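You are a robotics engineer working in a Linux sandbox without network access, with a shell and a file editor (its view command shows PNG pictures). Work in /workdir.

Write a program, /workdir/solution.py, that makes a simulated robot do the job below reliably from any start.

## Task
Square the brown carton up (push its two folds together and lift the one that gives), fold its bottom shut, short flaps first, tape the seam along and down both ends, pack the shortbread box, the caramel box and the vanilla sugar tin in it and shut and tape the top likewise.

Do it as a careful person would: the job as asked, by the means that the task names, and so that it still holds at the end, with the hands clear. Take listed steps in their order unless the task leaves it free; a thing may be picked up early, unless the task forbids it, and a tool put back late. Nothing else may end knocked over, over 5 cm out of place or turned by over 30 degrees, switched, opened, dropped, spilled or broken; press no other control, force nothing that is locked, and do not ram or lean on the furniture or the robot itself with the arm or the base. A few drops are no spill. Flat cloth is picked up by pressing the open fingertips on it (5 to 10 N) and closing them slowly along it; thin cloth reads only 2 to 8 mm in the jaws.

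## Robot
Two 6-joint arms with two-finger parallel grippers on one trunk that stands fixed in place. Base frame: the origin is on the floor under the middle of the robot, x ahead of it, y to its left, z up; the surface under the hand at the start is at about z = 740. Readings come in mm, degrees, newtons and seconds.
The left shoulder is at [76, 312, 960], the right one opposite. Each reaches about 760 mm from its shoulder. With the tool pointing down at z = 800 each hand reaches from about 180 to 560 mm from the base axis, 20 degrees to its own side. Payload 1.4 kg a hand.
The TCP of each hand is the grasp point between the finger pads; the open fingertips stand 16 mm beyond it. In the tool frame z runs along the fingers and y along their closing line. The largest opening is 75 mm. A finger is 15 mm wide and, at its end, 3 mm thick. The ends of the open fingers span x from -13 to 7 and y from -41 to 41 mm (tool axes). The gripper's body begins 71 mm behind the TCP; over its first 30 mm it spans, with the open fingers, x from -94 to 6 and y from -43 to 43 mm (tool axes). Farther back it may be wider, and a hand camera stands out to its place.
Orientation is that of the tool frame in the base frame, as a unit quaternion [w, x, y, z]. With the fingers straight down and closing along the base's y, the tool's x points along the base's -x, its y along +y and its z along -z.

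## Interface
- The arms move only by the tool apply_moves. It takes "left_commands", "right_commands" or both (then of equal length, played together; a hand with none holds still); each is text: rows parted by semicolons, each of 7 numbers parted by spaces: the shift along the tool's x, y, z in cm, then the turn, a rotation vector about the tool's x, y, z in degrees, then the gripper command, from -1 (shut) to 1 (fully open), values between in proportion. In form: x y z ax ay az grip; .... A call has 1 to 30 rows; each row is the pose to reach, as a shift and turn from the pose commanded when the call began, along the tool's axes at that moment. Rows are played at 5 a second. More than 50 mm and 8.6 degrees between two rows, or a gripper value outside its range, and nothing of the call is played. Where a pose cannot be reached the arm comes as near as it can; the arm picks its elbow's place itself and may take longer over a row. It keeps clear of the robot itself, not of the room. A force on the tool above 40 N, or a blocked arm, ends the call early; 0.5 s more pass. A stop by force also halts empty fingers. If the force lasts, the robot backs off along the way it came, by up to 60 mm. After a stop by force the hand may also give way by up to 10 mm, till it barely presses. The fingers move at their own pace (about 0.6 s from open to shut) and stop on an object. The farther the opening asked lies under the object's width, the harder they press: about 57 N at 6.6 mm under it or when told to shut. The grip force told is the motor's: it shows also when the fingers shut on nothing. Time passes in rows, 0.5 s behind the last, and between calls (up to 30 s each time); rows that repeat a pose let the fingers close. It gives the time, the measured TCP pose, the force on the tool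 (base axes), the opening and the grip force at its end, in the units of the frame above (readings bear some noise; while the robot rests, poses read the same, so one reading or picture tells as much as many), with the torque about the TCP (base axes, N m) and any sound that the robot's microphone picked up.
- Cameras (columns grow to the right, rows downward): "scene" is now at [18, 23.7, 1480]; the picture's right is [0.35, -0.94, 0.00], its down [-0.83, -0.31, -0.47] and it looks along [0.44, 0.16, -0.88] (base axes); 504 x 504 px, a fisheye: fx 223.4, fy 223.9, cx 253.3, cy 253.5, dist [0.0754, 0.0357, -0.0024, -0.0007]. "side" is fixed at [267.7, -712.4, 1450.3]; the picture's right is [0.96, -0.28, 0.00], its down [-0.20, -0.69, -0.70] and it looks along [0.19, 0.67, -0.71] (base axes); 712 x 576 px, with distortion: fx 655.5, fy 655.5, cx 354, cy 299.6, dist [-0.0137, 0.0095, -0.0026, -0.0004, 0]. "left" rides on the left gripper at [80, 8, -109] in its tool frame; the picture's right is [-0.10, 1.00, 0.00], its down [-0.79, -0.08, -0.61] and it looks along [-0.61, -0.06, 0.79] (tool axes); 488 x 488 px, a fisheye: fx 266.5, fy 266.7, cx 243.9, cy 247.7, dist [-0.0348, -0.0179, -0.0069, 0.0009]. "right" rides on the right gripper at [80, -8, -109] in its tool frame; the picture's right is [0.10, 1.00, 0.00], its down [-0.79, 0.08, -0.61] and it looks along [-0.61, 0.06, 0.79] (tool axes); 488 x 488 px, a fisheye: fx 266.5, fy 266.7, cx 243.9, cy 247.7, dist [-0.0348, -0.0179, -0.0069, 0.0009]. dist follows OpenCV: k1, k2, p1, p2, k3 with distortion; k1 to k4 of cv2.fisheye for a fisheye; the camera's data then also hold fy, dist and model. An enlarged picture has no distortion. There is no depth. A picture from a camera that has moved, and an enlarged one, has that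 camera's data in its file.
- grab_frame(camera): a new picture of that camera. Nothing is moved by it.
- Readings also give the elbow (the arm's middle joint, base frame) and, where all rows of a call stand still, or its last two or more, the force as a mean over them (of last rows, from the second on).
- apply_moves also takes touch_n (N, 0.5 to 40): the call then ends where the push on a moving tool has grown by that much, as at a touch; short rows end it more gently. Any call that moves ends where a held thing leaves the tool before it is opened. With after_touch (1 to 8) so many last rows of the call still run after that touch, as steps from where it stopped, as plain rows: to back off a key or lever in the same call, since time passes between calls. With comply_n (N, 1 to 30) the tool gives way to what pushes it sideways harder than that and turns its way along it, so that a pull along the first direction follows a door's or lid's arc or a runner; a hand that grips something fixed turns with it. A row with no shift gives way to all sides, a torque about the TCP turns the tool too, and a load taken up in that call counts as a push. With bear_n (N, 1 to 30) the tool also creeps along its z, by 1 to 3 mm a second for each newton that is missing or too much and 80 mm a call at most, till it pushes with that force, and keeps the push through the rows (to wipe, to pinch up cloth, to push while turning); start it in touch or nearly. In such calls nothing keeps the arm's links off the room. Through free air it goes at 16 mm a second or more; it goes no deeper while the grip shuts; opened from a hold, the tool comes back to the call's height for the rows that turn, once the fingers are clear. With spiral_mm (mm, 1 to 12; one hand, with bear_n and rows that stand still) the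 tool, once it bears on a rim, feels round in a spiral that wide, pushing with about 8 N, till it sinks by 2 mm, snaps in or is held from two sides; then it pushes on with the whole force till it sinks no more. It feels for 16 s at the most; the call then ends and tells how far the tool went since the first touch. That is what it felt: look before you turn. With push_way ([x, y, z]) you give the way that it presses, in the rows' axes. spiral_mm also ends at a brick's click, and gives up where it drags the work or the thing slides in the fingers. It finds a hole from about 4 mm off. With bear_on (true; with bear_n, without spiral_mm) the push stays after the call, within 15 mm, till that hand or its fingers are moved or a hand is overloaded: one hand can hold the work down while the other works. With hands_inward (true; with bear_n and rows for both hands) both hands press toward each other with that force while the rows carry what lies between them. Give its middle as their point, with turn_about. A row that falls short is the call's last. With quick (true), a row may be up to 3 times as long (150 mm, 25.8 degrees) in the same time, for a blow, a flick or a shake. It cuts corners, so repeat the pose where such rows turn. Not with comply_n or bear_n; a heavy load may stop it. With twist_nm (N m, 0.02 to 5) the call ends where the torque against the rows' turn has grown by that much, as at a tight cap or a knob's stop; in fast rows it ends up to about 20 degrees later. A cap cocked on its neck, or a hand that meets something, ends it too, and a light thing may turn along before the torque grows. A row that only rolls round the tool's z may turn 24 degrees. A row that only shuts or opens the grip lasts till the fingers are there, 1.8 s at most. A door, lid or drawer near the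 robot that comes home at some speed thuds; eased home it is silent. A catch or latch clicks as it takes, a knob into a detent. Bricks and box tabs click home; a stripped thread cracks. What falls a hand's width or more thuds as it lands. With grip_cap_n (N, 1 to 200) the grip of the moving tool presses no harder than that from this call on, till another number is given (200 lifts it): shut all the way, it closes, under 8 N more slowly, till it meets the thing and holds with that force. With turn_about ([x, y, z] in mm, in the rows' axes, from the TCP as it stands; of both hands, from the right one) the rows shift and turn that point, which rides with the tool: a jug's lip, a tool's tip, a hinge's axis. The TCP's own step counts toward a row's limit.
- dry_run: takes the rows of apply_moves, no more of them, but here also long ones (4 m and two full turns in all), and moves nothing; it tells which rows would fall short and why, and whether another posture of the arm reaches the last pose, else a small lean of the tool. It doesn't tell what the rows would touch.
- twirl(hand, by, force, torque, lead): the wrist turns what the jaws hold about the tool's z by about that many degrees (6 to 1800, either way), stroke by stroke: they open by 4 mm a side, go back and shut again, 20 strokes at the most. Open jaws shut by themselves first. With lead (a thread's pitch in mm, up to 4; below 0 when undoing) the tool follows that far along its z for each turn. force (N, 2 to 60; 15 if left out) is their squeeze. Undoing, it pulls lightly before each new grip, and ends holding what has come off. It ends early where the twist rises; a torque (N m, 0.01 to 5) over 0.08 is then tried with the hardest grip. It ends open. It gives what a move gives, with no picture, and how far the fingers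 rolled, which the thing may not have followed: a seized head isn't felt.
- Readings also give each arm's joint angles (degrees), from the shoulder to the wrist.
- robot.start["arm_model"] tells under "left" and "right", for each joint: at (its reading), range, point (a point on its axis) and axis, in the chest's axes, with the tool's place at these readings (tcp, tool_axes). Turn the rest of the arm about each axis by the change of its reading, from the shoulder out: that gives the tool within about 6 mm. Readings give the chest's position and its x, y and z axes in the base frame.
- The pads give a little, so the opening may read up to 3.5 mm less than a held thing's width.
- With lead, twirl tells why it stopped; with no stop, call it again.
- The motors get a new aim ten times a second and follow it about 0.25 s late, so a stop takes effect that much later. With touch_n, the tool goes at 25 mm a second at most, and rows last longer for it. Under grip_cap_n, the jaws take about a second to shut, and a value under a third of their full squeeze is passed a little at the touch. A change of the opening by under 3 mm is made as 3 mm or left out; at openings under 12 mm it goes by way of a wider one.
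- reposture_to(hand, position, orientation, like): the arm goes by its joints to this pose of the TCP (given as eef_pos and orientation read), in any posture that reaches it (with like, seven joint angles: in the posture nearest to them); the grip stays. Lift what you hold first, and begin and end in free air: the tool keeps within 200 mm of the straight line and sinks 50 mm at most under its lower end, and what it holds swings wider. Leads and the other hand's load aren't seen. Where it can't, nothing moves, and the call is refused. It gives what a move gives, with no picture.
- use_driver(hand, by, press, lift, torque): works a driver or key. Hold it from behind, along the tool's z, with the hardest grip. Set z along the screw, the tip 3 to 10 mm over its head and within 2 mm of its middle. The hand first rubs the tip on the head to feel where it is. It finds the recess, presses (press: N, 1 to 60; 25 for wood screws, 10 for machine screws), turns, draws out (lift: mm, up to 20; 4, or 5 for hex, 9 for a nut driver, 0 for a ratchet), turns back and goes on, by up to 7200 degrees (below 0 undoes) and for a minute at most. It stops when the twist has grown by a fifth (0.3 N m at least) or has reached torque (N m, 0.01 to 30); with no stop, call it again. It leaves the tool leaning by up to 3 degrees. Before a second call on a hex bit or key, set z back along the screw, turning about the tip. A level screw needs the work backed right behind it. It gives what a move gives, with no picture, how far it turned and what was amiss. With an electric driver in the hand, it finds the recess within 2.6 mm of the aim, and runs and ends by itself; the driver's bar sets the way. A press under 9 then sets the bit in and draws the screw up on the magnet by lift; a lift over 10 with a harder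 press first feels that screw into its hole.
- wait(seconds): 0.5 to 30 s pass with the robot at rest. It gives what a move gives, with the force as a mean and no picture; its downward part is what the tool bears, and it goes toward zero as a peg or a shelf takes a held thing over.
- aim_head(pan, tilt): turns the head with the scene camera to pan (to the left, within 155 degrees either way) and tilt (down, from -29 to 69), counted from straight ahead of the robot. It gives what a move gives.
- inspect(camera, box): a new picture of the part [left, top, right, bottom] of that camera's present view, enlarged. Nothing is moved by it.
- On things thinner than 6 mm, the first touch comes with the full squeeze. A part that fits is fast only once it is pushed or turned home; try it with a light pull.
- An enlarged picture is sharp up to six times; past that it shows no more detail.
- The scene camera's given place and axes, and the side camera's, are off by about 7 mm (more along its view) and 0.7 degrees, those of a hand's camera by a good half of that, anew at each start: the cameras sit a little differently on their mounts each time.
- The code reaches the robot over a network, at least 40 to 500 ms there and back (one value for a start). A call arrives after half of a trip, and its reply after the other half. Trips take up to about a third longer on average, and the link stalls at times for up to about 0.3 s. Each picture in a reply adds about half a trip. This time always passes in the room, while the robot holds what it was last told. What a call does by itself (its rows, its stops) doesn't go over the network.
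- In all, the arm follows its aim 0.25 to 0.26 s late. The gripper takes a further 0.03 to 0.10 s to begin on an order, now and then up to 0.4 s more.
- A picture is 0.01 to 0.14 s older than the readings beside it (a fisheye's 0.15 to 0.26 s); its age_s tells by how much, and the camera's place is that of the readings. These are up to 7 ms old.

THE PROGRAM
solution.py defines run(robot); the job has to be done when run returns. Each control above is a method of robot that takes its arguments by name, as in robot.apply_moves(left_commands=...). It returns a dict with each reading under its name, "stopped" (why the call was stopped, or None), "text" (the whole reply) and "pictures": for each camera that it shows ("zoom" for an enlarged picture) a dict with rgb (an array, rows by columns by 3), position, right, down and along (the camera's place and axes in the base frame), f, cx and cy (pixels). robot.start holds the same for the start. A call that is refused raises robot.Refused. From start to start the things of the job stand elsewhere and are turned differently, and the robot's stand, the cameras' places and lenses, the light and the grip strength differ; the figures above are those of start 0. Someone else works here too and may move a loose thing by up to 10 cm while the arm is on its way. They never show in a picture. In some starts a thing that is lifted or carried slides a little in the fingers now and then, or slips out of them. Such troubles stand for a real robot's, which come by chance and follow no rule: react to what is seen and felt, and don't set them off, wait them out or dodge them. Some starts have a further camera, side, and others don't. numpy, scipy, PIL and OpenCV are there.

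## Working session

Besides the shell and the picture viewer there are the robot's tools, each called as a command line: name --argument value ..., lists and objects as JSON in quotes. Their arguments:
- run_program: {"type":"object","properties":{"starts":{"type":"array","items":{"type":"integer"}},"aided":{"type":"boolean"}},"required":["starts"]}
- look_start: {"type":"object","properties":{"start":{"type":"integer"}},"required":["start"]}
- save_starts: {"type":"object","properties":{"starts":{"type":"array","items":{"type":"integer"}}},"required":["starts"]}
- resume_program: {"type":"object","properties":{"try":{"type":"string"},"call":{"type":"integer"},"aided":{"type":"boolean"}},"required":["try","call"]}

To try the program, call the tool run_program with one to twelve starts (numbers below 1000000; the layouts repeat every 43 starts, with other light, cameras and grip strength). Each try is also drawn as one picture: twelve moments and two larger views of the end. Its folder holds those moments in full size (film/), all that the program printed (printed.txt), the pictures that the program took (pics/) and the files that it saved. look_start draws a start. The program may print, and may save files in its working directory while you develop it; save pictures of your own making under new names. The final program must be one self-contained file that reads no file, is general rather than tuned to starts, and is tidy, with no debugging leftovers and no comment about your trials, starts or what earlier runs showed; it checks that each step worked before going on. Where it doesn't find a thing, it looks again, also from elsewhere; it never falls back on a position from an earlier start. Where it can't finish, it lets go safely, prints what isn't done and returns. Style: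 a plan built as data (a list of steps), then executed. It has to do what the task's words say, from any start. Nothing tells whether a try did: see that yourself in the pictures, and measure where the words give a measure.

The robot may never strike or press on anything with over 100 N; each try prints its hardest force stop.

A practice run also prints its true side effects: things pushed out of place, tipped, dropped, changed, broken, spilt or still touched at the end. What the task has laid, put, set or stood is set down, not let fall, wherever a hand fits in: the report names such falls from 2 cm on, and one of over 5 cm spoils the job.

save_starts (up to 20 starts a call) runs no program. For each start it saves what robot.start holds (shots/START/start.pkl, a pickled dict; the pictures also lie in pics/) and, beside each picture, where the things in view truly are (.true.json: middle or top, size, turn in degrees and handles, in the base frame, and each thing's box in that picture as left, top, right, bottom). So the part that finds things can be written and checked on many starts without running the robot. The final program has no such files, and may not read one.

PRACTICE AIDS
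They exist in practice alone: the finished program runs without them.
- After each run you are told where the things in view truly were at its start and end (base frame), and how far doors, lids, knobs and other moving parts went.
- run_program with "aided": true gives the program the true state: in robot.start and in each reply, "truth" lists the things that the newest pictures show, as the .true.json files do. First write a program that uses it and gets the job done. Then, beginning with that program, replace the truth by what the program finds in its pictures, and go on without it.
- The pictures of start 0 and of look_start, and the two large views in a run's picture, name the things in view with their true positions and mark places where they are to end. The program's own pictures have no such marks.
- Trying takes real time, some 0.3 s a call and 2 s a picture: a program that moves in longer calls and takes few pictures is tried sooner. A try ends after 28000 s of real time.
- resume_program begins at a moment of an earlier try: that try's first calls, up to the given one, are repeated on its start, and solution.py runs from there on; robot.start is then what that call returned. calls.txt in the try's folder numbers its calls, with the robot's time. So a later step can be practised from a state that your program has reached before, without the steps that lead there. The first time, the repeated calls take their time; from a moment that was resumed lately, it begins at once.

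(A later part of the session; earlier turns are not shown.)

```bash
cd /workdir/dev; ls; wc -l *.py; cat mk.sh; cat base.py
```

```text
base.py
bench.py
cache
calib.py
dbg.py
dbg0.py
e.py
job.py
lay.py
lib.py
lint.py
mk.sh
mkworld.py
off.py
old
parts.txt
plan.py
pr.sh
rig.py
see.py
sheet.py
strokes.py
t.py
tcal.py
things.py
  315 base.py
  139 bench.py
  181 calib.py
  102 dbg.py
    1 dbg0.py
    5 e.py
  148 job.py
   25 lay.py
   27 lib.py
   13 lint.py
   11 mkworld.py
   28 off.py
  151 plan.py
  221 rig.py
  130 see.py
   22 sheet.py
  217 strokes.py
   19 t.py
   17 tcal.py
   51 things.py
 1823 total
#!/bin/bash
# usage: mk.sh exp.py [run checkpoint] -> builds ../solution.py from the parts
cd /workdir/dev
cat base.py rig.py $(cat parts.txt 2>/dev/null) dbg.py > ../solution.py
if [ -n "$2" ]; then d=$(ls -d /workdir/runs/$(printf %03d $2)_*); f=$(find $d -name ck_$3.txt | head -1); echo "RESUME = $(cat $f)" >> ../solution.py; echo "try $(basename $d) call $(grep -o "^{'calls':[0-9]*" $f | cut -d: -f2)"; fi
cat $1 >> ../solution.py && python3 lint.py
import math
import re
from collections import namedtuple
from itertools import product

import cv2
import numpy as np
from scipy import ndimage, optimize
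from scipy.spatial.transform import Rotation

X, Y, Z = np.eye(3)
HANDS = ("left", "right")
SIGN = {"left": 1.0, "right": -1.0}


# ---------------------------------------------------------------- geometry

def vec(*v):
    return np.array(v, float)


def unit(v):
    v = np.asarray(v, float)
    return v / np.linalg.norm(v)


def cross(a, b):
    return vec(a[1] * b[2] - a[2] * b[1], a[2] * b[0] - a[0] * b[2], a[0] * b[1] - a[1] * b[0])


def sin(degrees):
    return math.sin(math.radians(degrees))


def cos(degrees):
    return math.cos(math.radians(degrees))


def turn(axis, degrees):
    return cv2.Rodrigues(unit(axis) * math.radians(degrees))[0]


def rotvec(matrix):
    return np.degrees(Rotation.from_matrix(matrix).as_rotvec())


def from_rotvec(v):
    return Rotation.from_rotvec(np.radians(v)).as_matrix()


def wrap(degrees, period=360.0):
    return (degrees + period / 2) % period - period / 2


def aim(z, x):
    """Tool axes with the fingers along z and the camera's side towards x."""
    z = unit(z)
    x = unit(np.asarray(x, float) - z * np.dot(x, z))
    return np.array([x, cross(z, x), z]).T


DOWN, FORWARD = aim(-Z, -X), aim(X, -Z)


class Pose:
    """A rigid frame: origin p (mm) and axes R (columns)."""

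    def __init__(self, p=(0, 0, 0), R=np.eye(3)):
        self.p, self.R = np.array(p, float), np.array(R, float)

    def __mul__(self, other):
        return Pose(self.p + self.R @ other.p, self.R @ other.R)

    def inv(self):
        return Pose(-self.R.T @ self.p, self.R.T)

    def at(self, *point):
        return np.asarray(point[0] if len(point) == 1 else point, float) @ self.R.T + self.p

    def local(self, point):
        return (np.asarray(point, float) - self.p) @ self.R

    def moved(self, shift):
        return Pose(self.p + shift, self.R)

    def along(self, *shift):
        return Pose(self.at(*shift), self.R)

    def turned(self, axis, degrees, about=None):
        about = self.p if about is None else np.asarray(about, float)
        R = turn(axis, degrees)
        return Pose(about + R @ (self.p - about), R @ self.R)

    def blend(self, other, t):
        return Pose(self.p + t * (other.p - self.p), from_rotvec(t * rotvec(other.R @ self.R.T)) @ self.R)

    def gap(self, other):
        return np.linalg.norm(other.p - self.p), np.linalg.norm(rotvec(other.R @ self.R.T))

    @property
    def yaw(self):
        return math.degrees(math.atan2(self.R[1, 0], self.R[0, 0]))

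    def __repr__(self):
        return "[%.1f %.1f %.1f | x %.2f %.2f %.2f | z %.2f %.2f %.2f]" % (*self.p, *self.R[:, 0], *self.R[:, 2])


def flat_pose(x, y, z, yaw):
    return Pose((x, y, z), turn(Z, yaw))


# ---------------------------------------------------------------- arm model

UPPER_ARM, FOREARM, WRIST, HAND, TCP_OFFSET = 264.0, (245.0, 60.0), 74.0, 166.3, 44.0
TIP = 16.0
STIFFNESS = vec(80, 80, 80, 10, 10, 10)
JOINT_RANGE = np.array([[-148, 173], [-88, 118], [2, 175], [-88, 88], [2, 178], [-118, 118]], float)


def arm_base(hand):
    return vec(60.0, 300.0 * SIGN[hand], 960.0)


def joints_for(hand, pose):
    """The six joint angles that give a tool pose, or None when it is too far."""
    x, z = pose.R[:, 0], pose.R[:, 2]
    wrist = pose.p - TCP_OFFSET * x - HAND * z - arm_base(hand)
    heading = math.atan2(wrist[1], wrist[0])
    out = vec(math.cos(heading), math.sin(heading), 0)
    side = cross(Z, out)
    pitch = math.atan2(-z[2], z @ out)
    r = wrist @ out - WRIST * math.cos(pitch) - 20.0
    h = wrist[2] + WRIST * math.sin(pitch)
    lower = math.hypot(*FOREARM)
    cosine = (r * r + h * h - UPPER_ARM ** 2 - lower ** 2) / (2 * UPPER_ARM * lower)
    if abs(cosine) > 1:
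        return None
    bend = math.acos(cosine)
    q2 = math.atan2(r, h) - math.atan2(lower * math.sin(bend), UPPER_ARM + lower * cosine)
    q3 = bend + math.atan2(FOREARM[1], FOREARM[0])
    q4 = pitch - (q2 + q3 - math.pi / 2)
    q5 = math.asin(np.clip(z @ side, -1, 1))
    level_x = -out * math.sin(pitch) - Z * math.cos(pitch)
    q6 = math.atan2(cross(level_x, x) @ z, level_x @ x)
    s = SIGN[hand]
    q = np.degrees([-s * heading, q2, q3, q4, math.pi / 2 + s * q5, -s * q6])
    q[3] = wrap(q[3])
    return q


def arm_chain(hand, q):
    """A point on each joint's axis, these axes, and the tool's pose."""
    s = SIGN[hand]
    R = turn(Z, -s * q[0])
    pitch_axis = R[:, 1]
    shoulder = arm_base(hand) + R @ vec(20, 0, 0)
    R = R @ turn(Y, q[1])
    elbow = shoulder + R @ vec(0, 0, UPPER_ARM)
    R = R @ turn(Y, q[2] - 90)
    wrist = elbow + R @ vec(FOREARM[0], 0, FOREARM[1])
    R = R @ turn(Y, q[3])
    swivel, swivel_axis = wrist + R @ vec(WRIST, 0, 0), s * R[:, 2]
    R = R @ turn(Z, s * (q[4] - 90)) @ turn(X, -s * q[5])
    return (np.array([arm_base(hand), shoulder, elbow, wrist, swivel, swivel]),
            np.array([-s * Z, pitch_axis, pitch_axis, pitch_axis, swivel_axis, -s * R[:, 0]]),
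            Pose(swivel + R @ vec(HAND, 0, -TCP_OFFSET), R @ FORWARD))


def tool_at(hand, q):
    return arm_chain(hand, q)[2]


def torques(hand, q, force, point):
    """The joint torques (N m) with which a point of the tool exerts a force."""
    points, axes, _ = arm_chain(hand, q)
    return np.cross(axes, point - points) @ force / 1000


def pressing(hand, pose, force, point):
    """The command under which the soft arm rests at a pose while a point of it exerts a force."""
    q = joints_for(hand, pose)
    if q is None:
        return pose
    return tool_at(hand, q + np.degrees(torques(hand, q, force, point) / STIFFNESS))


def margin(hand, pose):
    """Degrees left to the nearest joint limit; below zero the pose is out of reach."""
    q = joints_for(hand, pose)
    if q is None:
        return -90.0
    return min(np.min(q - JOINT_RANGE[:, 0]), np.min(JOINT_RANGE[:, 1] - q), q[2] - 22.0)


# ---------------------------------------------------------------- room taken by the arms

TABLE = 740.0
STAND = Pose((0, 0, 790)), vec(172, 407, 107)


def hand_balls(opening):
    """Balls (x, y, z, radius) in the tool frame that cover the gripper and its camera, from the tips on."""
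    finger = np.array([(0, 2, 11, 6), (-2, 4, 0, 8), (-8, 7, -14, 13), (-20, 10, -32, 18), (-5, 12, -50, 14),
                       (-40, 12, -48, 18), (-75, 12, -62, 20)]) + vec(0, opening / 2, 0, 0)
    half = np.vstack([finger, [(x, 25, -88, 20) for x in (-12, -44, -76)]])
    return np.vstack([np.hstack([half, half * vec(1, -1, 1, 1)]).reshape(-1, 4),
                      [(-44, 0, -120, 38), (-44, 0, -166, 40), (15, 0, -125, 16), (45, 0, -128, 16), (80, 0, -120, 27)]])


def arm_balls(hand, q, balls):
    """Centres and radii of the balls that cover the whole arm, for many postures at once."""
    q = np.radians(np.atleast_2d(q))
    s = SIGN[hand]

    def about(axis, angles):
        return Rotation.from_rotvec(angles[:, None] * axis).as_matrix()

    R = about(Z, -s * q[:, 0])
    shoulder = arm_base(hand) + R @ vec(20, 0, 0)
    R = R @ about(Y, q[:, 1])
    elbow = shoulder + R @ vec(0, 0, UPPER_ARM)
    R = R @ about(Y, q[:, 2] - math.pi / 2)
    knuckle, wrist = (elbow + R @ vec(along, 0, FOREARM[1]) for along in (40, FOREARM[0]))
    R = R @ about(Y, q[:, 3])
    swivel, motor = (wrist + R @ vec(WRIST, 0, up) for up in (0, 62))
    R = R @ about(Z, s * (q[:, 4] - math.pi / 2)) @ about(X, -s * q[:, 5])
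    on_tool = vec(HAND, 0, -TCP_OFFSET) + balls[:, :3] @ FORWARD.T
    spans = (shoulder, elbow, 4), (knuckle, wrist, 6), (swivel, motor, 2)
    links = [np.linspace(a, b, n, axis=1) for a, b, n in spans]
    centres = np.concatenate([swivel[:, None] + np.einsum("nij,kj->nki", R, on_tool), *links], axis=1)
    return centres, np.r_[balls[:, 3], np.full(12, 44.0)]


def box_distance(points, frame, half):
    q = np.abs(frame.local(points)) - half
    return np.linalg.norm(np.maximum(q, 0), axis=-1) + np.minimum(q.max(-1), 0)


def panel_distance(points, corner, u, v):
    a, b = (np.clip((points - corner) @ side / (side @ side), 0, 1)[..., None] for side in (u, v))
    return np.linalg.norm(points - corner - a * u - b * v, axis=-1)


def clearance(arm, boxes=(), other_arm=None):
    """The least distance from an arm to the table, the robot's stand, the boxes and the other arm."""
    centres, radii = arm
    near = np.minimum(centres[..., 2] - TABLE, np.linalg.norm(centres[..., :2], axis=-1) - 45.0)
    for frame, half in (STAND, *boxes):
        near = np.minimum(near, box_distance(centres, frame, half))
    if other_arm is not None:
        for centre, radius in zip(other_arm[0][0], other_arm[1]):
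            near = np.minimum(near, np.linalg.norm(centres - centre, axis=-1) - radius)
    return (near - radii).min(-1)


# ---------------------------------------------------------------- cameras

class View:
    """A picture with its camera: projects points and casts rays."""

    def __init__(self, data):
        self.rgb = data["rgb"]
        self.pose = Pose(data["position"], np.column_stack([data["right"], data["down"], data["along"]]))
        self.f = vec(data["f"], data.get("fy", data["f"]))
        self.c = vec(data["cx"], data["cy"])
        self.k = np.array(data["dist"], float) if data.get("model") == "fisheye" else None
        self.clear = np.ones(self.rgb.shape[:2], np.uint8)

    def hide(self, centres, radii):
        """Notes the parts of the picture that balls cover."""
        depths = self.pose.local(centres)[:, 2]
        for (u, v), radius, depth in zip(self.project(centres), radii, depths):
            if depth > radius + 20:
                cv2.circle(self.clear, (int(u), int(v)), int(self.f[0] * (radius + 2) / depth), 0, -1)

    def bent(self, angle):
        a2 = angle * angle
        return angle * (1 + a2 * (self.k[0] + a2 * (self.k[1] + a2 * (self.k[2] + a2 * self.k[3]))))

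    def project(self, points):
        q = self.pose.local(points)
        if self.k is None:
            return q[..., :2] / np.maximum(q[..., 2:], 1e-6) * self.f + self.c
        r = np.maximum(np.linalg.norm(q[..., :2], axis=-1, keepdims=True), 1e-9)
        return q[..., :2] / r * self.bent(np.minimum(np.arctan2(r, q[..., 2:]), 1.5)) * self.f + self.c

    def rays(self, pixels):
        d = (np.asarray(pixels, float) - self.c) / self.f
        if self.k is None:
            q = np.concatenate([d, np.ones(d.shape[:-1] + (1,))], -1)
            q /= np.linalg.norm(q, axis=-1, keepdims=True)
        else:
            r = np.maximum(np.linalg.norm(d, axis=-1, keepdims=True), 1e-9)
            table = np.linspace(0, 1.5, 300)
            angle = np.interp(r, self.bent(table), table)
            q = np.concatenate([d / r * np.sin(angle), np.cos(angle)], -1)
        return q @ self.pose.R.T

    def on_level(self, pixels, z):
        d = self.rays(pixels)
        return self.pose.p + d * ((z - self.pose.p[2]) / d[..., 2:])

    def shows(self, points):
        uv = self.project(points)
        return np.all((uv > 2) & (uv < vec(*self.rgb.shape[1::-1]) - 3), axis=-1)

    def sample(self, points, image=None):
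        uv = self.project(points).astype(np.float32)
        image = self.rgb if image is None else image
        return cv2.remap(image, uv[..., 0], uv[..., 1], cv2.INTER_LINEAR, borderMode=cv2.BORDER_REPLICATE)


def level_grid(xs, ys, z, pitch):
    x, y = np.meshgrid(np.arange(*xs, pitch), np.arange(*ys, pitch), indexing="ij")
    return np.stack([x, y, np.full(x.shape, z)], -1)
```

```bash
cd /workdir/dev; cat rig.py
```

```text
# ---------------------------------------------------------------- motion

class Trouble(Exception):
    """A step did not work out."""


Key = namedtuple("Key", "pose force point", defaults=(None, None))
Key.__doc__ = "A tool pose at which a point of the tool (the fingertip, if none is given) exerts a force."


def other(hand):
    return "left" if hand == "right" else "right"


def tip_at(point, R):
    return Pose(point - TIP * R[:, 2], R)


def aim_of(hand, key):
    """The pose to command for a pose or a key."""
    if isinstance(key, Pose) or key.force is None:
        return key if isinstance(key, Pose) else key.pose
    return pressing(hand, key.pose, key.force, key.pose.at(0, 0, TIP) if key.point is None else key.point)


class Rig:
    """The robot, moved by true poses in the base frame."""

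    def __init__(self, robot):
        self.robot = robot
        self.now = dict(robot.start)
        self.bias, self.head_fix, self.head = {h: Bias(h) for h in HANDS}, Pose(), None
        self.told = {h: self.read(h) for h in HANDS}
        self.sent = {h: self.pose(h) for h in HANDS}
        self.jaw = {h: min(1.0, self.opening(h) / 37.5 - 1) for h in HANDS}
        self.carried = {h: np.zeros((0, 4)) for h in HANDS}
        self.load = {h: None for h in HANDS}
        self.adrift = {h: False for h in HANDS}
        self.boxes = {}
        self.heard = []
        self.dice = np.random.default_rng(0)

    def call(self, name, **arguments):
        reply = getattr(self.robot, name)(**arguments)
        self.now.update(reply)
        self.heard += [word.strip() for row in reply["text"].splitlines() if row.startswith("heard:")
                       for word in row[6:].split(",")]
        return reply

    def read(self, hand):
        w, x, y, z = self.now[hand + "_orientation"]
        return Pose(self.now[hand + "_eef_pos"], Rotation.from_quat([x, y, z, w]).as_matrix())

    def pose(self, hand):
        return self.bias[hand].true(self.read(hand))

    def tip(self, hand):
        return self.pose(hand).at(0, 0, TIP)

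    def force(self, hand):
        return np.array(self.now[hand + "_contact_force"], float)

    def opening(self, hand):
        return self.now[hand + "_opening"]

    def adopt(self, biases, head_fix):
        self.bias, self.head_fix = biases, head_fix
        self.sent = {h: biases[h].true(self.told[h]) for h in HANDS}

    def correct(self, hand, shift):
        """Takes the hand to lie by a shift off where it was thought to be."""
        self.bias[hand].base = self.bias[hand].base.moved(shift)
        self.sent[hand] = self.sent[hand].moved(shift)

    def look(self, point=None, radius=None):
        """The head's whole picture, or an enlarged one of the room around a point."""
        if point is None:
            view = self.head = View(self.call("grab_frame", camera="scene")["pictures"]["scene"])
        else:
            half = radius * self.head.f[0] / np.linalg.norm(point - self.head.pose.p)
            middle = np.clip(self.head.project(point), half, vec(*self.head.clear.shape[::-1]) - half)
            box = [int(v) for v in (*(middle - half), *(middle + half))]
            view = View(self.call("inspect", camera="scene", box=box)["pictures"]["zoom"])
        view.pose = self.head_fix * view.pose
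        for hand in HANDS:
            centres, radii = self.arm(hand)
            view.hide(centres[0], radii)
        return view

    def snapshot(self, hand):
        """A hand camera's picture, with the camera's place as told."""
        self.call("wait", seconds=0.5)
        return View(self.call("grab_frame", camera=hand)["pictures"][hand])

    def glance(self, hand):
        """A hand camera's picture, with the camera's true place and the gripper left out."""
        view = self.snapshot(hand)
        view.pose = self.bias[hand].camera(self.read(hand), view.pose)
        balls = hand_balls(self.opening(hand))[:20]
        view.hide(self.pose(hand).at(balls[:, :3]), balls[:, 3])
        return view

    def command(self, hand, pose):
        """What the motors are told, so that the tool and its load come to a pose."""
        if self.load[hand] is not None:
            weight, point = self.load[hand]
            pose = pressing(hand, pose, weight * Z, pose.at(point))
        return self.bias[hand].read(pose)

    def play(self, rows, **options):
        """Plays equally long lists of poses, one for each hand. Tells why it stopped early."""
        for first in range(0, len(next(iter(rows.values()))), 30):
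            told = {h: [self.command(h, pose) for pose in poses[first:first + 30]] for h, poses in rows.items()}
            commands = {h + "_commands": "; ".join(
                "%.3f %.3f %.3f %.3f %.3f %.3f %.3f" % (*(step.p / 10), *rotvec(step.R), self.jaw[h])
                for step in (self.told[h].inv() * pose for pose in poses)) for h, poses in told.items()}
            reply = self.call("apply_moves", **commands, **options)
            stopped = reply["stopped"]
            short = [float(mm) for mm in re.findall(r"short by ([\d.]+) mm", reply["text"])]
            if max(short, default=0) > 15:
                stopped = stopped or "out of reach"
            for hand, poses in rows.items():
                self.adrift[hand] |= bool(stopped or short)
                self.told[hand] = self.read(hand) if stopped else told[hand][-1]
                self.sent[hand] = self.pose(hand) if stopped else poses[first:first + 30][-1]
            if stopped:
                return stopped
        return None

    def move(self, ways, step=20.0, swing=5.0, hold=0, **options):
        """Straight lines through poses or keys; the hands reach their n-th ones together."""
        rows, at = {h: [] for h in ways}, {h: self.sent[h] for h in ways}
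        for i in range(max(map(len, ways.values()))):
            goal = {h: aim_of(h, way[min(i, len(way) - 1)]) for h, way in ways.items()}
            n = max(1, math.ceil(np.max([np.divide(at[h].gap(goal[h]), (step, swing)) for h in ways]) - 1e-6))
            for h in ways:
                rows[h] += [at[h].blend(goal[h], (k + 1) / n) for k in range(n)]
            at = goal
        stopped = self.play({h: r + r[-1:] * hold for h, r in rows.items()}, **options)
        if stopped and "touch_n" not in options:
            raise Trouble("a move was stopped: %s" % stopped)
        return stopped

    def go(self, hand, *way, **options):
        return self.move({hand: way}, **options)

    def set_jaws(self, width, *hands):
        """The opening that the hands take up during their next move."""
        for hand in hands:
            self.jaw[hand] = float(np.clip(width / 37.5 - 1, -1, 1))

    def grip(self, hand, width, rows=4, **options):
        self.set_jaws(width, hand)
        self.play({hand: [self.sent[hand]] * rows}, **options)
        return self.opening(hand)

    def arm(self, hand, q=None):
        opening = max(self.opening(hand), 37.5 * (self.jaw[hand] + 1))
        balls = np.vstack([hand_balls(opening), self.carried[hand]])
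        return arm_balls(hand, joints_for(hand, self.pose(hand)) if q is None else q, balls)

    def route(self, hand, start, goal, wanted=30.0):
        """Postures from start to goal that keep clear of what is known to stand around."""
        neighbour = self.arm(other(hand))

        def room(q):
            return clearance(self.arm(hand, q), self.boxes.values(), neighbour)

        def ways(bends):
            return np.clip(start + (goal - start) * t + humps @ bends, *(JOINT_RANGE + (5, -5)).T)

        t = np.linspace(0, 1, 25)[:, None]
        ends = np.minimum(room(np.array([start, goal])) - 3.0, wanted)
        weights = vec(3, 3, 2.5, 2, 1.5, 1)
        humps = np.hstack([np.sin(math.pi * t), np.sin(2 * math.pi * t) / 2, np.sin(3 * math.pi * t) / 3])
        need = np.minimum(wanted, np.minimum(ends[0] + 200 * t[:, 0], ends[1] + 200 * (1 - t[:, 0])))
        best, spread = np.zeros((3, 6)), 0.0
        for attempt in range(20):
            bends = best + spread * self.dice.normal(size=(60 if spread else 1, 3, 6))
            bends[0] = best
            q = ways(bends)
            lack = np.maximum(need - room(q.reshape(-1, 6)).reshape(len(q), -1), 0)
            cost = 10 * lack.sum(1) + np.linalg.norm(np.diff(q, axis=1) * weights, axis=-1).sum(1)
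            k = np.argmin(cost)
            best, spread = bends[k], 18.0 * 0.9 ** attempt
            if lack[k].max() < 1.0 and attempt % 5 == 0:
                break
        if lack[k].max() > 15.0:
            raise Trouble("no free way for the %s arm" % hand)
        return q[k]

    def travel(self, hand, goal):
        """Takes a hand through free air to a pose."""
        if margin(hand, goal) < 0:
            raise Trouble("out of the %s arm's reach" % hand)
        if np.all(np.array(self.sent[hand].gap(goal)) < 1.0):
            return
        way = self.route(hand, joints_for(hand, self.sent[hand]), joints_for(hand, goal))
        fine = np.column_stack([np.interp(np.linspace(0, 24, 241), np.arange(25), column) for column in way.T])
        poses = [tool_at(hand, q) for q in fine] + [goal]
        rows, last = [], self.sent[hand]
        for pose, following in zip(poses, poses[1:]):
            if np.any(np.array(last.gap(following)) > (36.0, 7.0)):
                rows.append(pose)
                last = pose
        if self.play({hand: rows + [goal]}):
            raise Trouble("the %s arm was stopped on its way" % hand)
        if self.adrift[hand]:
            self.anchor(hand)

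    def anchor(self, hand):
        """Gives the motors their aim outright: after a move that fell short it is known only roughly."""
        x, y, z, w = Rotation.from_matrix(self.told[hand].R).as_quat()
        try:
            self.call("reposture_to", hand=hand, position=self.told[hand].p.tolist(), orientation=[w, x, y, z],
                      like=list(self.now[hand + "_joint angles"]))
            self.adrift[hand] = False
        except self.robot.Refused:
            pass
```

```bash
cd /workdir/dev; cat strokes.py plan.py
```

```text
# ---------------------------------------------------------------- the carton
#
# A standing carton's frame lies in the middle of its walls' upper rim, with x along the seam to the
# robot's left. Its sides count from there: 0 left end, 1 near side, 2 right end, 3 far side.
# A lying carton's frame lies on the table under its middle, with x from its open end away.

HALF = (112.0, 76.5)
WALL, FLAP, CARD = 101.0, 75.0, 3.0
TALL, SHORT = WALL + FLAP + 0.5, WALL + CARD
FINGERS = np.array([(x, side * y, z) for x, y, z in ((-4, 3, TIP), (7, 3, TIP), (-50, 15, -34), (7, 15, -34))
                    for side in (1, -1)])


def hinge(carton, side):
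    """A frame on the middle of a flap's crease: x outward, y along the crease."""
    return (carton * Pose(R=turn(Z, 90 * side))).along(HALF[side % 2], 0, 0)


def on_flap(crease, angle, radius, along=0.0):
    return crease.at(-radius * sin(angle), along, radius * cos(angle))


def flap_panel(side, angle):
    crease, half = hinge(Pose(), side).along(0.5, 0, 1.5 * (side % 2)), HALF[1 - side % 2] - 1.5
    return crease.at(0, -half, 0), 2 * half * crease.R[:, 1], on_flap(crease, angle, FLAP) - crease.p


def carton_panels(flaps, height):
    walls = [(crease.at(1.5, -half, 0), 2 * half * crease.R[:, 1], -height * Z)
             for side in range(4) for crease, half in [(hinge(Pose(), side), HALF[1 - side % 2] + 1.5)]]
    return walls + [flap_panel(side, angle) for side, angle in enumerate(flaps)]


def tube_panels(skew, length=TALL + FLAP):
    """The lying, open carton, with its ends' walls raised to an angle."""
    rise = 2 * HALF[1] * vec(0, -cos(skew), sin(skew))
    corners = [vec(-length / 2, y, 3) for y in (HALF[0], -HALF[0])]
    corners += [corners[1] + rise, corners[0] + rise]
    return [(a, b - a, length * X) for a, b in zip(corners, corners[1:] + corners[:1])]


def ground(carton):
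    """The frame on the table under a standing carton, with x away from the robot."""
    return flat_pose(*carton.p[:2], TABLE, carton.yaw - 90)


def standing(place, height):
    return flat_pose(*place.p[:2], TABLE + height, place.yaw + 90)


def finger(flat, along, y, z, lean, tilt):
    """Shut fingers beside a lying carton, leaning their tips to its left and forward."""
    return tip_at(flat.at(along, y, z), flat.R @ turn(Y, -tilt) @ turn(X, lean) @ DOWN)


def drag_strokes(flat, goal, along, tilt):
    """Slides the flat carton under a fingertip of each hand."""
    way = (goal.p - flat.p) / max(np.linalg.norm(goal.p - flat.p), 1)
    return {hand: [Key(finger(frame, along, 110 * s - 75, z, -20 * s, tilt), push * (0.7 * pull * way - Z))
                   for frame, z, push, pull in ((flat, 60, 0, 0), (flat, 15, 0, 0), (flat, 3, 4, 0), (goal, 3, 4, 1),
                                                (goal, 3, 2, 0), (goal, 60, 0, 0))] for hand, s in SIGN.items()}


def beside_fold(flat, hand, gap, z, along, tilt):
    return finger(flat, along, *((HALF[0] + gap, z, -18) if hand == "left" else (-265 - gap, z, 0)), tilt)


def squeeze_strokes(flat, along, tilt):
    """Pushes the flat carton's folds together and follows the right one up."""
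    left, right = ([Key(beside_fold(flat, hand, -25, 60, along, tilt))] for hand in HANDS)
    for push, angle, lean in ((4, 0, 0), (9, 1, 0), (15, 4, 0), (21, 6, 0), (26, 8, 0), (20, 15, 0), (8, 28, 0), (4, 45, 0),
                              (3, 60, -3), (3, 75, -6), (2, 85, -9), (2, 95, -10)):
        y, z = -112 - 152 * cos(angle), (152 - angle / 4) * sin(angle)
        left.append(Key(finger(flat, along, 111 + angle / 20, 0, -18 - angle / 6, tilt), -push * flat.R[:, 1] - 4 * Z))
        right.append(Key(finger(flat, along, y, z, lean, tilt), push * flat.R[:, 1] - max(0, 3 - angle) * Z))
    for y, z in ((-170, 135), (-205, 132), (-250, 150)):
        left.append(Key(finger(flat, along, 118, 4, -30, tilt)))
        right.append(Key(finger(flat, along, y, z, 0, tilt)))
    return {"left": left, "right": right}


def overturn_strokes(tube, skew, shift, along, tilt):
    """Raises the leaning walls by their crest and tips them over so far that they spring back to square.

    The left hand keeps the carton from sliding until the crest can be pressed down.
    """
    def crest(angle, slid, out=0.0, push=0.0, pin=0.0):
        point = tube.at(along, -112 - slid - 150 * cos(angle), 4 + 150 * sin(angle))
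        R = tube.R @ turn(Y, -tilt) @ turn(X, np.interp(angle, (50, 95), (0, -42))) @ DOWN
        force = tube.R @ (push * vec(0, sin(angle), cos(angle)) + pin * vec(0, cos(angle), -sin(angle)))
        return Key(Pose(point - R @ vec(0, 7 + out, -14), R), force, point)

    def foot(y, z, lean=-30, push=0.0):
        return Key(finger(tube, along, y, z, lean, tilt), -push * tube.R[:, 1])

    left = [foot(135, 50), foot(124, 10), foot(117, 6)]
    right = [Key(crest(skew, 0, 25).pose.moved(50 * Z)), crest(skew, 0, 25), crest(skew, 0, 5)]
    for angle, share, push, pin in ((50, 0.1, 1.5, 0), (70, 0.5, 2.5, 0), (88, 1, 3, 1), (100, 1, 3, 7)):
        if angle > skew + 5 or pin > 1:
            left.append(foot(111 - share * shift, 7, min(-30, -0.45 * angle), push / sin(angle) + 0.5))
            right.append(crest(angle, share * shift, 0, push, pin))
    over = [crest(angle, shift, out, push, pin) for angle, out, push, pin in (
        (112, 0, 2.5, 6), (128, 0, 3, 4), (115, 0, 1, 0), (100, 0, 0, 0), (88, 0, 0, 0), (85, 40, 0, 0))]
    return {"left": left, "right": right}, foot(135 - shift, 90, -45), over


def rolling(start, goal, half, follow):
    """A box rolled away from the robot on to its far face: rows of its pose and of how far the hands have turned.

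    Start and goal lie on the table under its middle, with x forward; half is its half length and half height.
    The hands follow it up to an angle; then its edge is set down and the table turns it the rest of the way.
    """
    def posed(angle, share, lift):
        forward = half[1] * (sin(angle) - 1) - half[0] * cos(angle)
        middle = share * forward * X + (half[0] * sin(angle) + half[1] * cos(angle) + lift) * Z
        return start.blend(goal, share) * Pose(middle, turn(Y, angle)), min(angle, follow)

    last = min(follow, 80)
    return [posed(*row) for row in ((0, 0, 0), (8, 0, 10), (last / 2, 0.45, 14), (last, 1, 12), (last, 1, 0),
                                    (45 + last / 2, 1, -2), (90, 1, -4))]


def sliding(start, goal, half):
    return [(start.blend(goal, share).moved((half[1] + lift) * Z), 0) for share, lift in ((0, 0), (0.1, 4), (1, 4), (1, -2))]


def clamp_stroke(hand, path, roll, lean, tilt):
    """One hand's part in clamping the carton's ends between the fingertips and taking it along a path."""
    s = SIGN[hand]

    def key(row, gap, push, lift=0.0):
        pose, turned = row
        seam = pose.R[:, 1]
        R = np.column_stack([cross(seam, Z), seam, Z]) @ turn(Y, turned - tilt) @ turn(X, -s * lean) @ turn(Z, s * roll)
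        return Key(tip_at(pose.at(12, s * (HALF[0] + 4 + gap), 18) + lift * Z, R @ DOWN), -s * push * seam)

    return [key(path[0], 40, 0, 40), key(path[0], 14, 0), key(path[0], 0, 2), *(key(row, 0, 7) for row in path),
            key(path[-1], 3, 0, 4), key(path[-1], 35, 0, 25)]


def fold_stroke(carton, side, last, roll, tilt, slope):
    """Folds a flap to an angle by pressing down, first on its rim with a slope of the shut fingers, then with their tips.

    The hand is rolled about itself and tilted along the crease; it leans inward as far as the slope asks.
    """
    crease, long = hinge(carton, side), side % 2
    R = turn(X, tilt) @ turn(Z, roll) @ aim(-Z, X)
    slopes = np.radians(np.arange(120))
    reach = -FINGERS @ R.T @ np.array([np.sin(slopes), 0 * slopes, np.cos(slopes)])
    own = np.argmax(reach[4:].max(0) >= reach[:4].max(0))
    end, root = FINGERS[reach[:4, own].argmax()], FINGERS[4 + reach[4:, own].argmax()]
    R = turn(Y, slope - own) @ R
    flank = end + 22 * (root - end) / np.linalg.norm((R @ (root - end))[::2])
    along = np.clip(R[1] @ (end - vec(-25, 0, -60)), -45, 45)
    keys = []
    for angle, push, lift in ((0, 0, 25), (2, 1, 0), (20, 5, 0), (40, 6, 0), (90 - slope, 6, 0), (78, 6, 0), (90, 6, 0),
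                              ((90 + last) / 2, 6, 0), (last, 7, 0)):
        if angle <= 90 - slope:
            touching, radius = flank, FLAP
        else:
            touching, radius = min(FINGERS[:4], key=lambda corner: R @ corner @ vec(cos(angle), 0, sin(angle))), 53
        point = on_flap(crease, angle, radius, along + R[1] @ (touching - end)) + (lift + CARD * long) * Z
        keys.append(Key(Pose(point - crease.R @ R @ touching, crease.R @ R), -push * (1 + 0.4 * long) * Z, point))
    return keys


# ---------------------------------------------------------------- the tape gun
#
# Its frame has x from the handle to the roller and z up as it lies on its side.

GUN_WEIGHT = 4.3
GUN_BALLS = np.array([(a, -18, 0, 17) for a in range(-140, -10, 25)]
                     + [(43 + 32 * cos(t), 6 + 32 * sin(t), c, 24) for t in range(0, 360, 45) for c in (-8, 8)]
                     + [(a, b, c, 14) for a, b in ((100, -35), (125, -35), (140, -49)) for c in (-16, 16)], float)


def gun_grip(lean, working=True):
    """The tool on the handle, in the gun's frame; for work its camera looks toward the roll."""
    return Pose((-48 if working else -55, -18, 0), turn(Y, -lean) @ aim(-Z, X if working else -X))


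def gun_balls(grip):
    return [np.column_stack([grip.local(GUN_BALLS[:, :3]), GUN_BALLS[:, 3]])]


def gun_at(carton, along, up, slant):
    """The gun over the seam's line, with its roller at a place and its handle rising at a slant."""
    R = turn(Y, -slant) @ np.column_stack([-X, Z, Y])
    return carton * Pose(vec(along, 0, up) - R @ GUN_ROLLER, R)


def tape_stroke(carton, grip, places):
    """Keys from rows of the roller's place, the slant and the pushes along the seam and down."""
    return [Key(gun_at(carton, along, up, slant) * grip, carton.R @ vec(forward, 0, -down), carton.at(along, 0, up))
            for along, up, slant, forward, down in places]


UP_THE_END = ((-150, -55, 110, 0, 0), (-123, -55, 110, 4, 0), (-123, -5, 105, 4, 0), (-122, 12, 95, 2, 0),
              (-110, 22, 85, 0, 0), (-98, 19, 80, 0, 1), (-92, 16, 80, 1, 5), (-55, 16, 80, 1, 7))
ALONG_THE_SEAM = ((-20, 16, 65, 1, 7), (20, 16, 50, 1, 7), (60, 16, 42, 1, 7), (95, 16, 38, 1, 7))
DOWN_THE_END = ((112, 17, 36, 0, 1), (126, 5, 35, 0, 0), (124, -10, 35, -2, 0), (123, -55, 35, -4, 0),
                (123, -55, 58, -4, 0))


def hold_stroke(carton, pitch, yaw):
    """Presses both long flaps down near the left end, with a fingertip on each."""
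    R = carton.R @ turn(Z, yaw) @ turn(Y, 90 - pitch) @ aim(-Z, X)
    return [Key(Pose(carton.at(75, 0, up) - R @ vec(5, 0, TIP), R), -push * Z)
            for up, push in ((75, 0), (45, 0), (25, 8), (8, 15), (4, 18))]


def pin_stroke(carton, roll, along, lean, heading):
    """Pins the carton to the table with a fingertip beside the seam."""
    R = carton.R @ turn(Z, heading) @ turn(Y, lean) @ turn(Z, roll) @ DOWN
    return [Key(tip_at(carton.at(along, -56, up), R), -push * Z) for up, push in ((45, 0), (10, 0), (6, 15))]


# ---------------------------------------------------------------- choosing how and where

AMPLE, ENOUGH = 15.0, 3.0


def poses_of(keys):
    return [key if isinstance(key, Pose) else key.pose for key in keys]


class Planner:
    """Picks, among the ways to do a thing, one that the arms reach with room to spare."""

    def __init__(self, bench):
        self.bench = bench

    def ease(self, hand, keys, opening=0.0, carried=(), beside=(), panels=(), ignore=()):
        """The least of the joints' margins (degrees) and of the room around the arm, weighted alike.

        The arm is to keep clear of the other hand's poses beside it, and all but the fingers' ends of the panels.
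        """
        least = AMPLE
        for pose in poses_of(keys):
            least = min(least, margin(hand, pose))
            if least < 0:
                return -50.0
        least = min(least, *(margin(hand, aim_of(hand, key)) + 4 for key in keys))
        postures = [joints_for(hand, pose) for pose in poses_of(keys)]
        arm = arm_balls(hand, postures, np.vstack([hand_balls(opening)[6:], *carried]))
        boxes = [box for name, box in self.bench.boxes.items() if name not in ("carton", *ignore)]
        room = [clearance(arm, boxes).min()]
        room += [clearance(arm, (), arm_balls(other(hand), joints_for(other(hand), pose), hand_balls(25))).min()
                 for pose in poses_of(beside)]
        room += [2 * (panel_distance(arm[0], *panel) - arm[1]).min() for panel in panels]
        return min(least, min(room) / 1.5 + 3)

    def both(self, strokes):
        return min(self.ease(hand, keys) for hand, keys in strokes.items())

    @staticmethod
    def best(options, judge, wanted=AMPLE):
        """The ease of the first option that is as easy as wanted, or else of the easiest, and that option."""
        best = -math.inf, None
        for option in options:
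            best = max(best, (judge(*option), option), key=lambda pair: pair[0])
            if best[0] >= wanted:
                break
        return best

    def footing(self, frame, half, ignore=()):
        """How far a rectangle on the table stays from the table's edge and from the things on it."""
        rim = frame.at(outline(-vec(*half, 0), 2 * half[0] * X, 2 * half[1] * Y, 15)[:, :3]) * (1, 1, 0) + (TABLE + 5) * Z
        return min(rim[:, 0].min() - self.bench.edge + 10,
                   *(box_distance(rim, *box).min() for name, box in self.bench.boxes.items()
                     if name not in ("carton", *ignore)))

    def folding(self, carton, side, wanted=AMPLE):
        """The hand with which to fold a flap, and its roll, tilt and slope."""
        options = product(HANDS, range(-90, 91, 15), range(-45, 46, 15), (25, 35))
        options = sorted(options, key=lambda how: abs(how[1]) / 3 + abs(how[2]) + abs(how[3] - 35 + 10 * (side % 2)))
        last = 95 if side % 2 else 132
        panels = placed([flap_panel(k, 0 if k % 2 else 85) for k in range(4) if k % 2 != side % 2], carton)
        return self.best(options, lambda hand, *how: self.ease(
            hand, fold_stroke(carton, side, last, *how)[::4], panels=panels), wanted)

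    def taping(self, carton, wanted=AMPLE):
        """The ease of the whole run with the gun, the lean of the grip on it, and how the left hand holds and pins."""
        def running(lean):
            return self.ease("right", tape_stroke(carton, gun_grip(lean), UP_THE_END + ALONG_THE_SEAM + DOWN_THE_END),
                             22, gun_balls(gun_grip(lean)), ignore=["gun"])

        def helping(stroke, places):
            ease = self.ease("left", stroke[::2], ignore=["gun"])
            return ease if ease < 0 else min(ease, self.ease(
                "right", tape_stroke(carton, grip, places), 22, gun_balls(grip), stroke[-1:], ignore=["gun"]))

        least, (lean,) = self.best([(15,), (25,), (5,), (35,)], running, wanted)
        if least < ENOUGH:
            return least, None
        grip = gun_grip(lean)
        held, hold = self.best(product((60, 70, 50), (0, -20, 20)),
                               lambda *how: helping(hold_stroke(carton, *how), UP_THE_END[::7]), wanted)
        pinned, pin = self.best(product((215, 320, 180, 260), (75, 45, 100, 20), (60, 72, 48), (-25, -40)),
                                lambda *how: helping(pin_stroke(carton, *how), DOWN_THE_END[::2]), wanted)
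        return min(least, held, pinned), (lean, hold, pin)

    def sealing(self, carton, wanted):
        least = self.taping(carton, wanted)[0]
        for side in range(4):
            least = min(least, self.folding(carton, side, wanted)[0]) if least > ENOUGH else least
        return least

    def sealing_place(self, height):
        """A free place where all flaps can be folded and taped."""
        usual = flat_pose(430, -175, TABLE + height, 115)
        places = [flat_pose(x, y, TABLE + height, heading) for x in range(340, 520, 20) for y in range(-270, -90, 20)
                  for heading in (105, 115, 125)]
        places = [(place, self.footing(place, vec(*HALF) + 2))
                  for place in sorted(places, key=lambda place: np.dot(usual.gap(place), (1, 3)))]
        ease, (place, _) = self.best([(place, room) for place, room in places if room > 10][:80],
                                     lambda place, room: min(self.sealing(place, 12), room / 2), 12)
        if ease < 0:
            raise Trouble("there is no place to seal the carton at")
        return place

    def squeezing(self, flat):
        """How easily the flat carton is squeezed where it lies, and where and with what tilt the fingers do it."""
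        ease, how = self.best(product((0, -25, 25), (15, 25, 5, 35)), lambda *how: self.both(squeeze_strokes(flat, *how)))
        left, right = (self.footing(flat.along(how[0], y, 0), (25, 2)) for y in (112, -265))
        return min(ease, left - 8, right - 6, self.footing(flat.along(0, -75, 0), (126, 186)) + 30), how

    def overturning(self, tube, skew):
        """How far to slide the leaning carton while tipping it over, and where and with what tilt the fingers do it."""
        def judge(shift, *how):
            strokes, away, over = overturn_strokes(tube, skew, shift, *how)
            room = self.footing(tube.along(0, 22 - shift, 0), (126, HALF[0] + 22))
            return min(room + 10, self.both(strokes), self.ease("left", [away]), self.ease("right", over))

        shifts = sorted((100, 65, 35, 0), key=lambda shift: abs(tube.p[1] - shift + 160))
        return self.best(product(shifts, (0, -25, 25), (15, 25, 5, 35)), judge, 8)

    def clamping(self, path, half, wanted=10):
        """The ease of clamping the carton along a path, and how each hand is turned for it."""
        def judge(hand, *how):
            keys = clamp_stroke(hand, path, *how)
            ease = self.ease(hand, keys[-1:2:-2] + keys[:2])
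            for (pose, _), key in ((path[0], keys[3]), (path[-1], keys[-3])) if ease > 0 else ():
                room = box_distance(key.pose.at(balls[:, :3]), pose, vec(half[0], HALF[0], half[1])) - balls[:, 3]
                ease = min(ease, room.min() + 4)
            return ease

        balls, turned, least, hows = hand_balls(0)[6:], path[-1][1], AMPLE, {}
        options = list(product((0, 30, 60, -30, 90, -60, 120, -90), (45, 35, 60), range(turned // 2, turned + 40, 15)))
        for hand in HANDS[::-1]:
            ease, hows[hand] = self.best(options, lambda *how: judge(hand, *how), wanted)
            least = min(least, ease)
            if least < 0:
                break
        return least, hows

    def rolling(self, start, half, goal, follows):
        """The way to roll the carton over, if possible on to a goal, else to a free place near it."""
        places = [flat_pose(x, y, TABLE, yaw) for x in range(310, 500, 30) for y in range(-260, -10, 30) for yaw in (-10, 5, 20)]
        places = [place for place in [goal] + sorted(places, key=lambda place: np.dot(goal.gap(place), (1, 3)))
                  if self.footing(place, (half[1], HALF[0] + 2)) > 8]
        paths = [(rolling(start, place, half, follow),) for place in places[:25] for follow in follows]
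        ease, (path,) = self.best(paths, lambda path: self.clamping(path, half)[0], 7)
        if ease < 0:
            raise Trouble("the carton's ends are out of reach")
        return path
```

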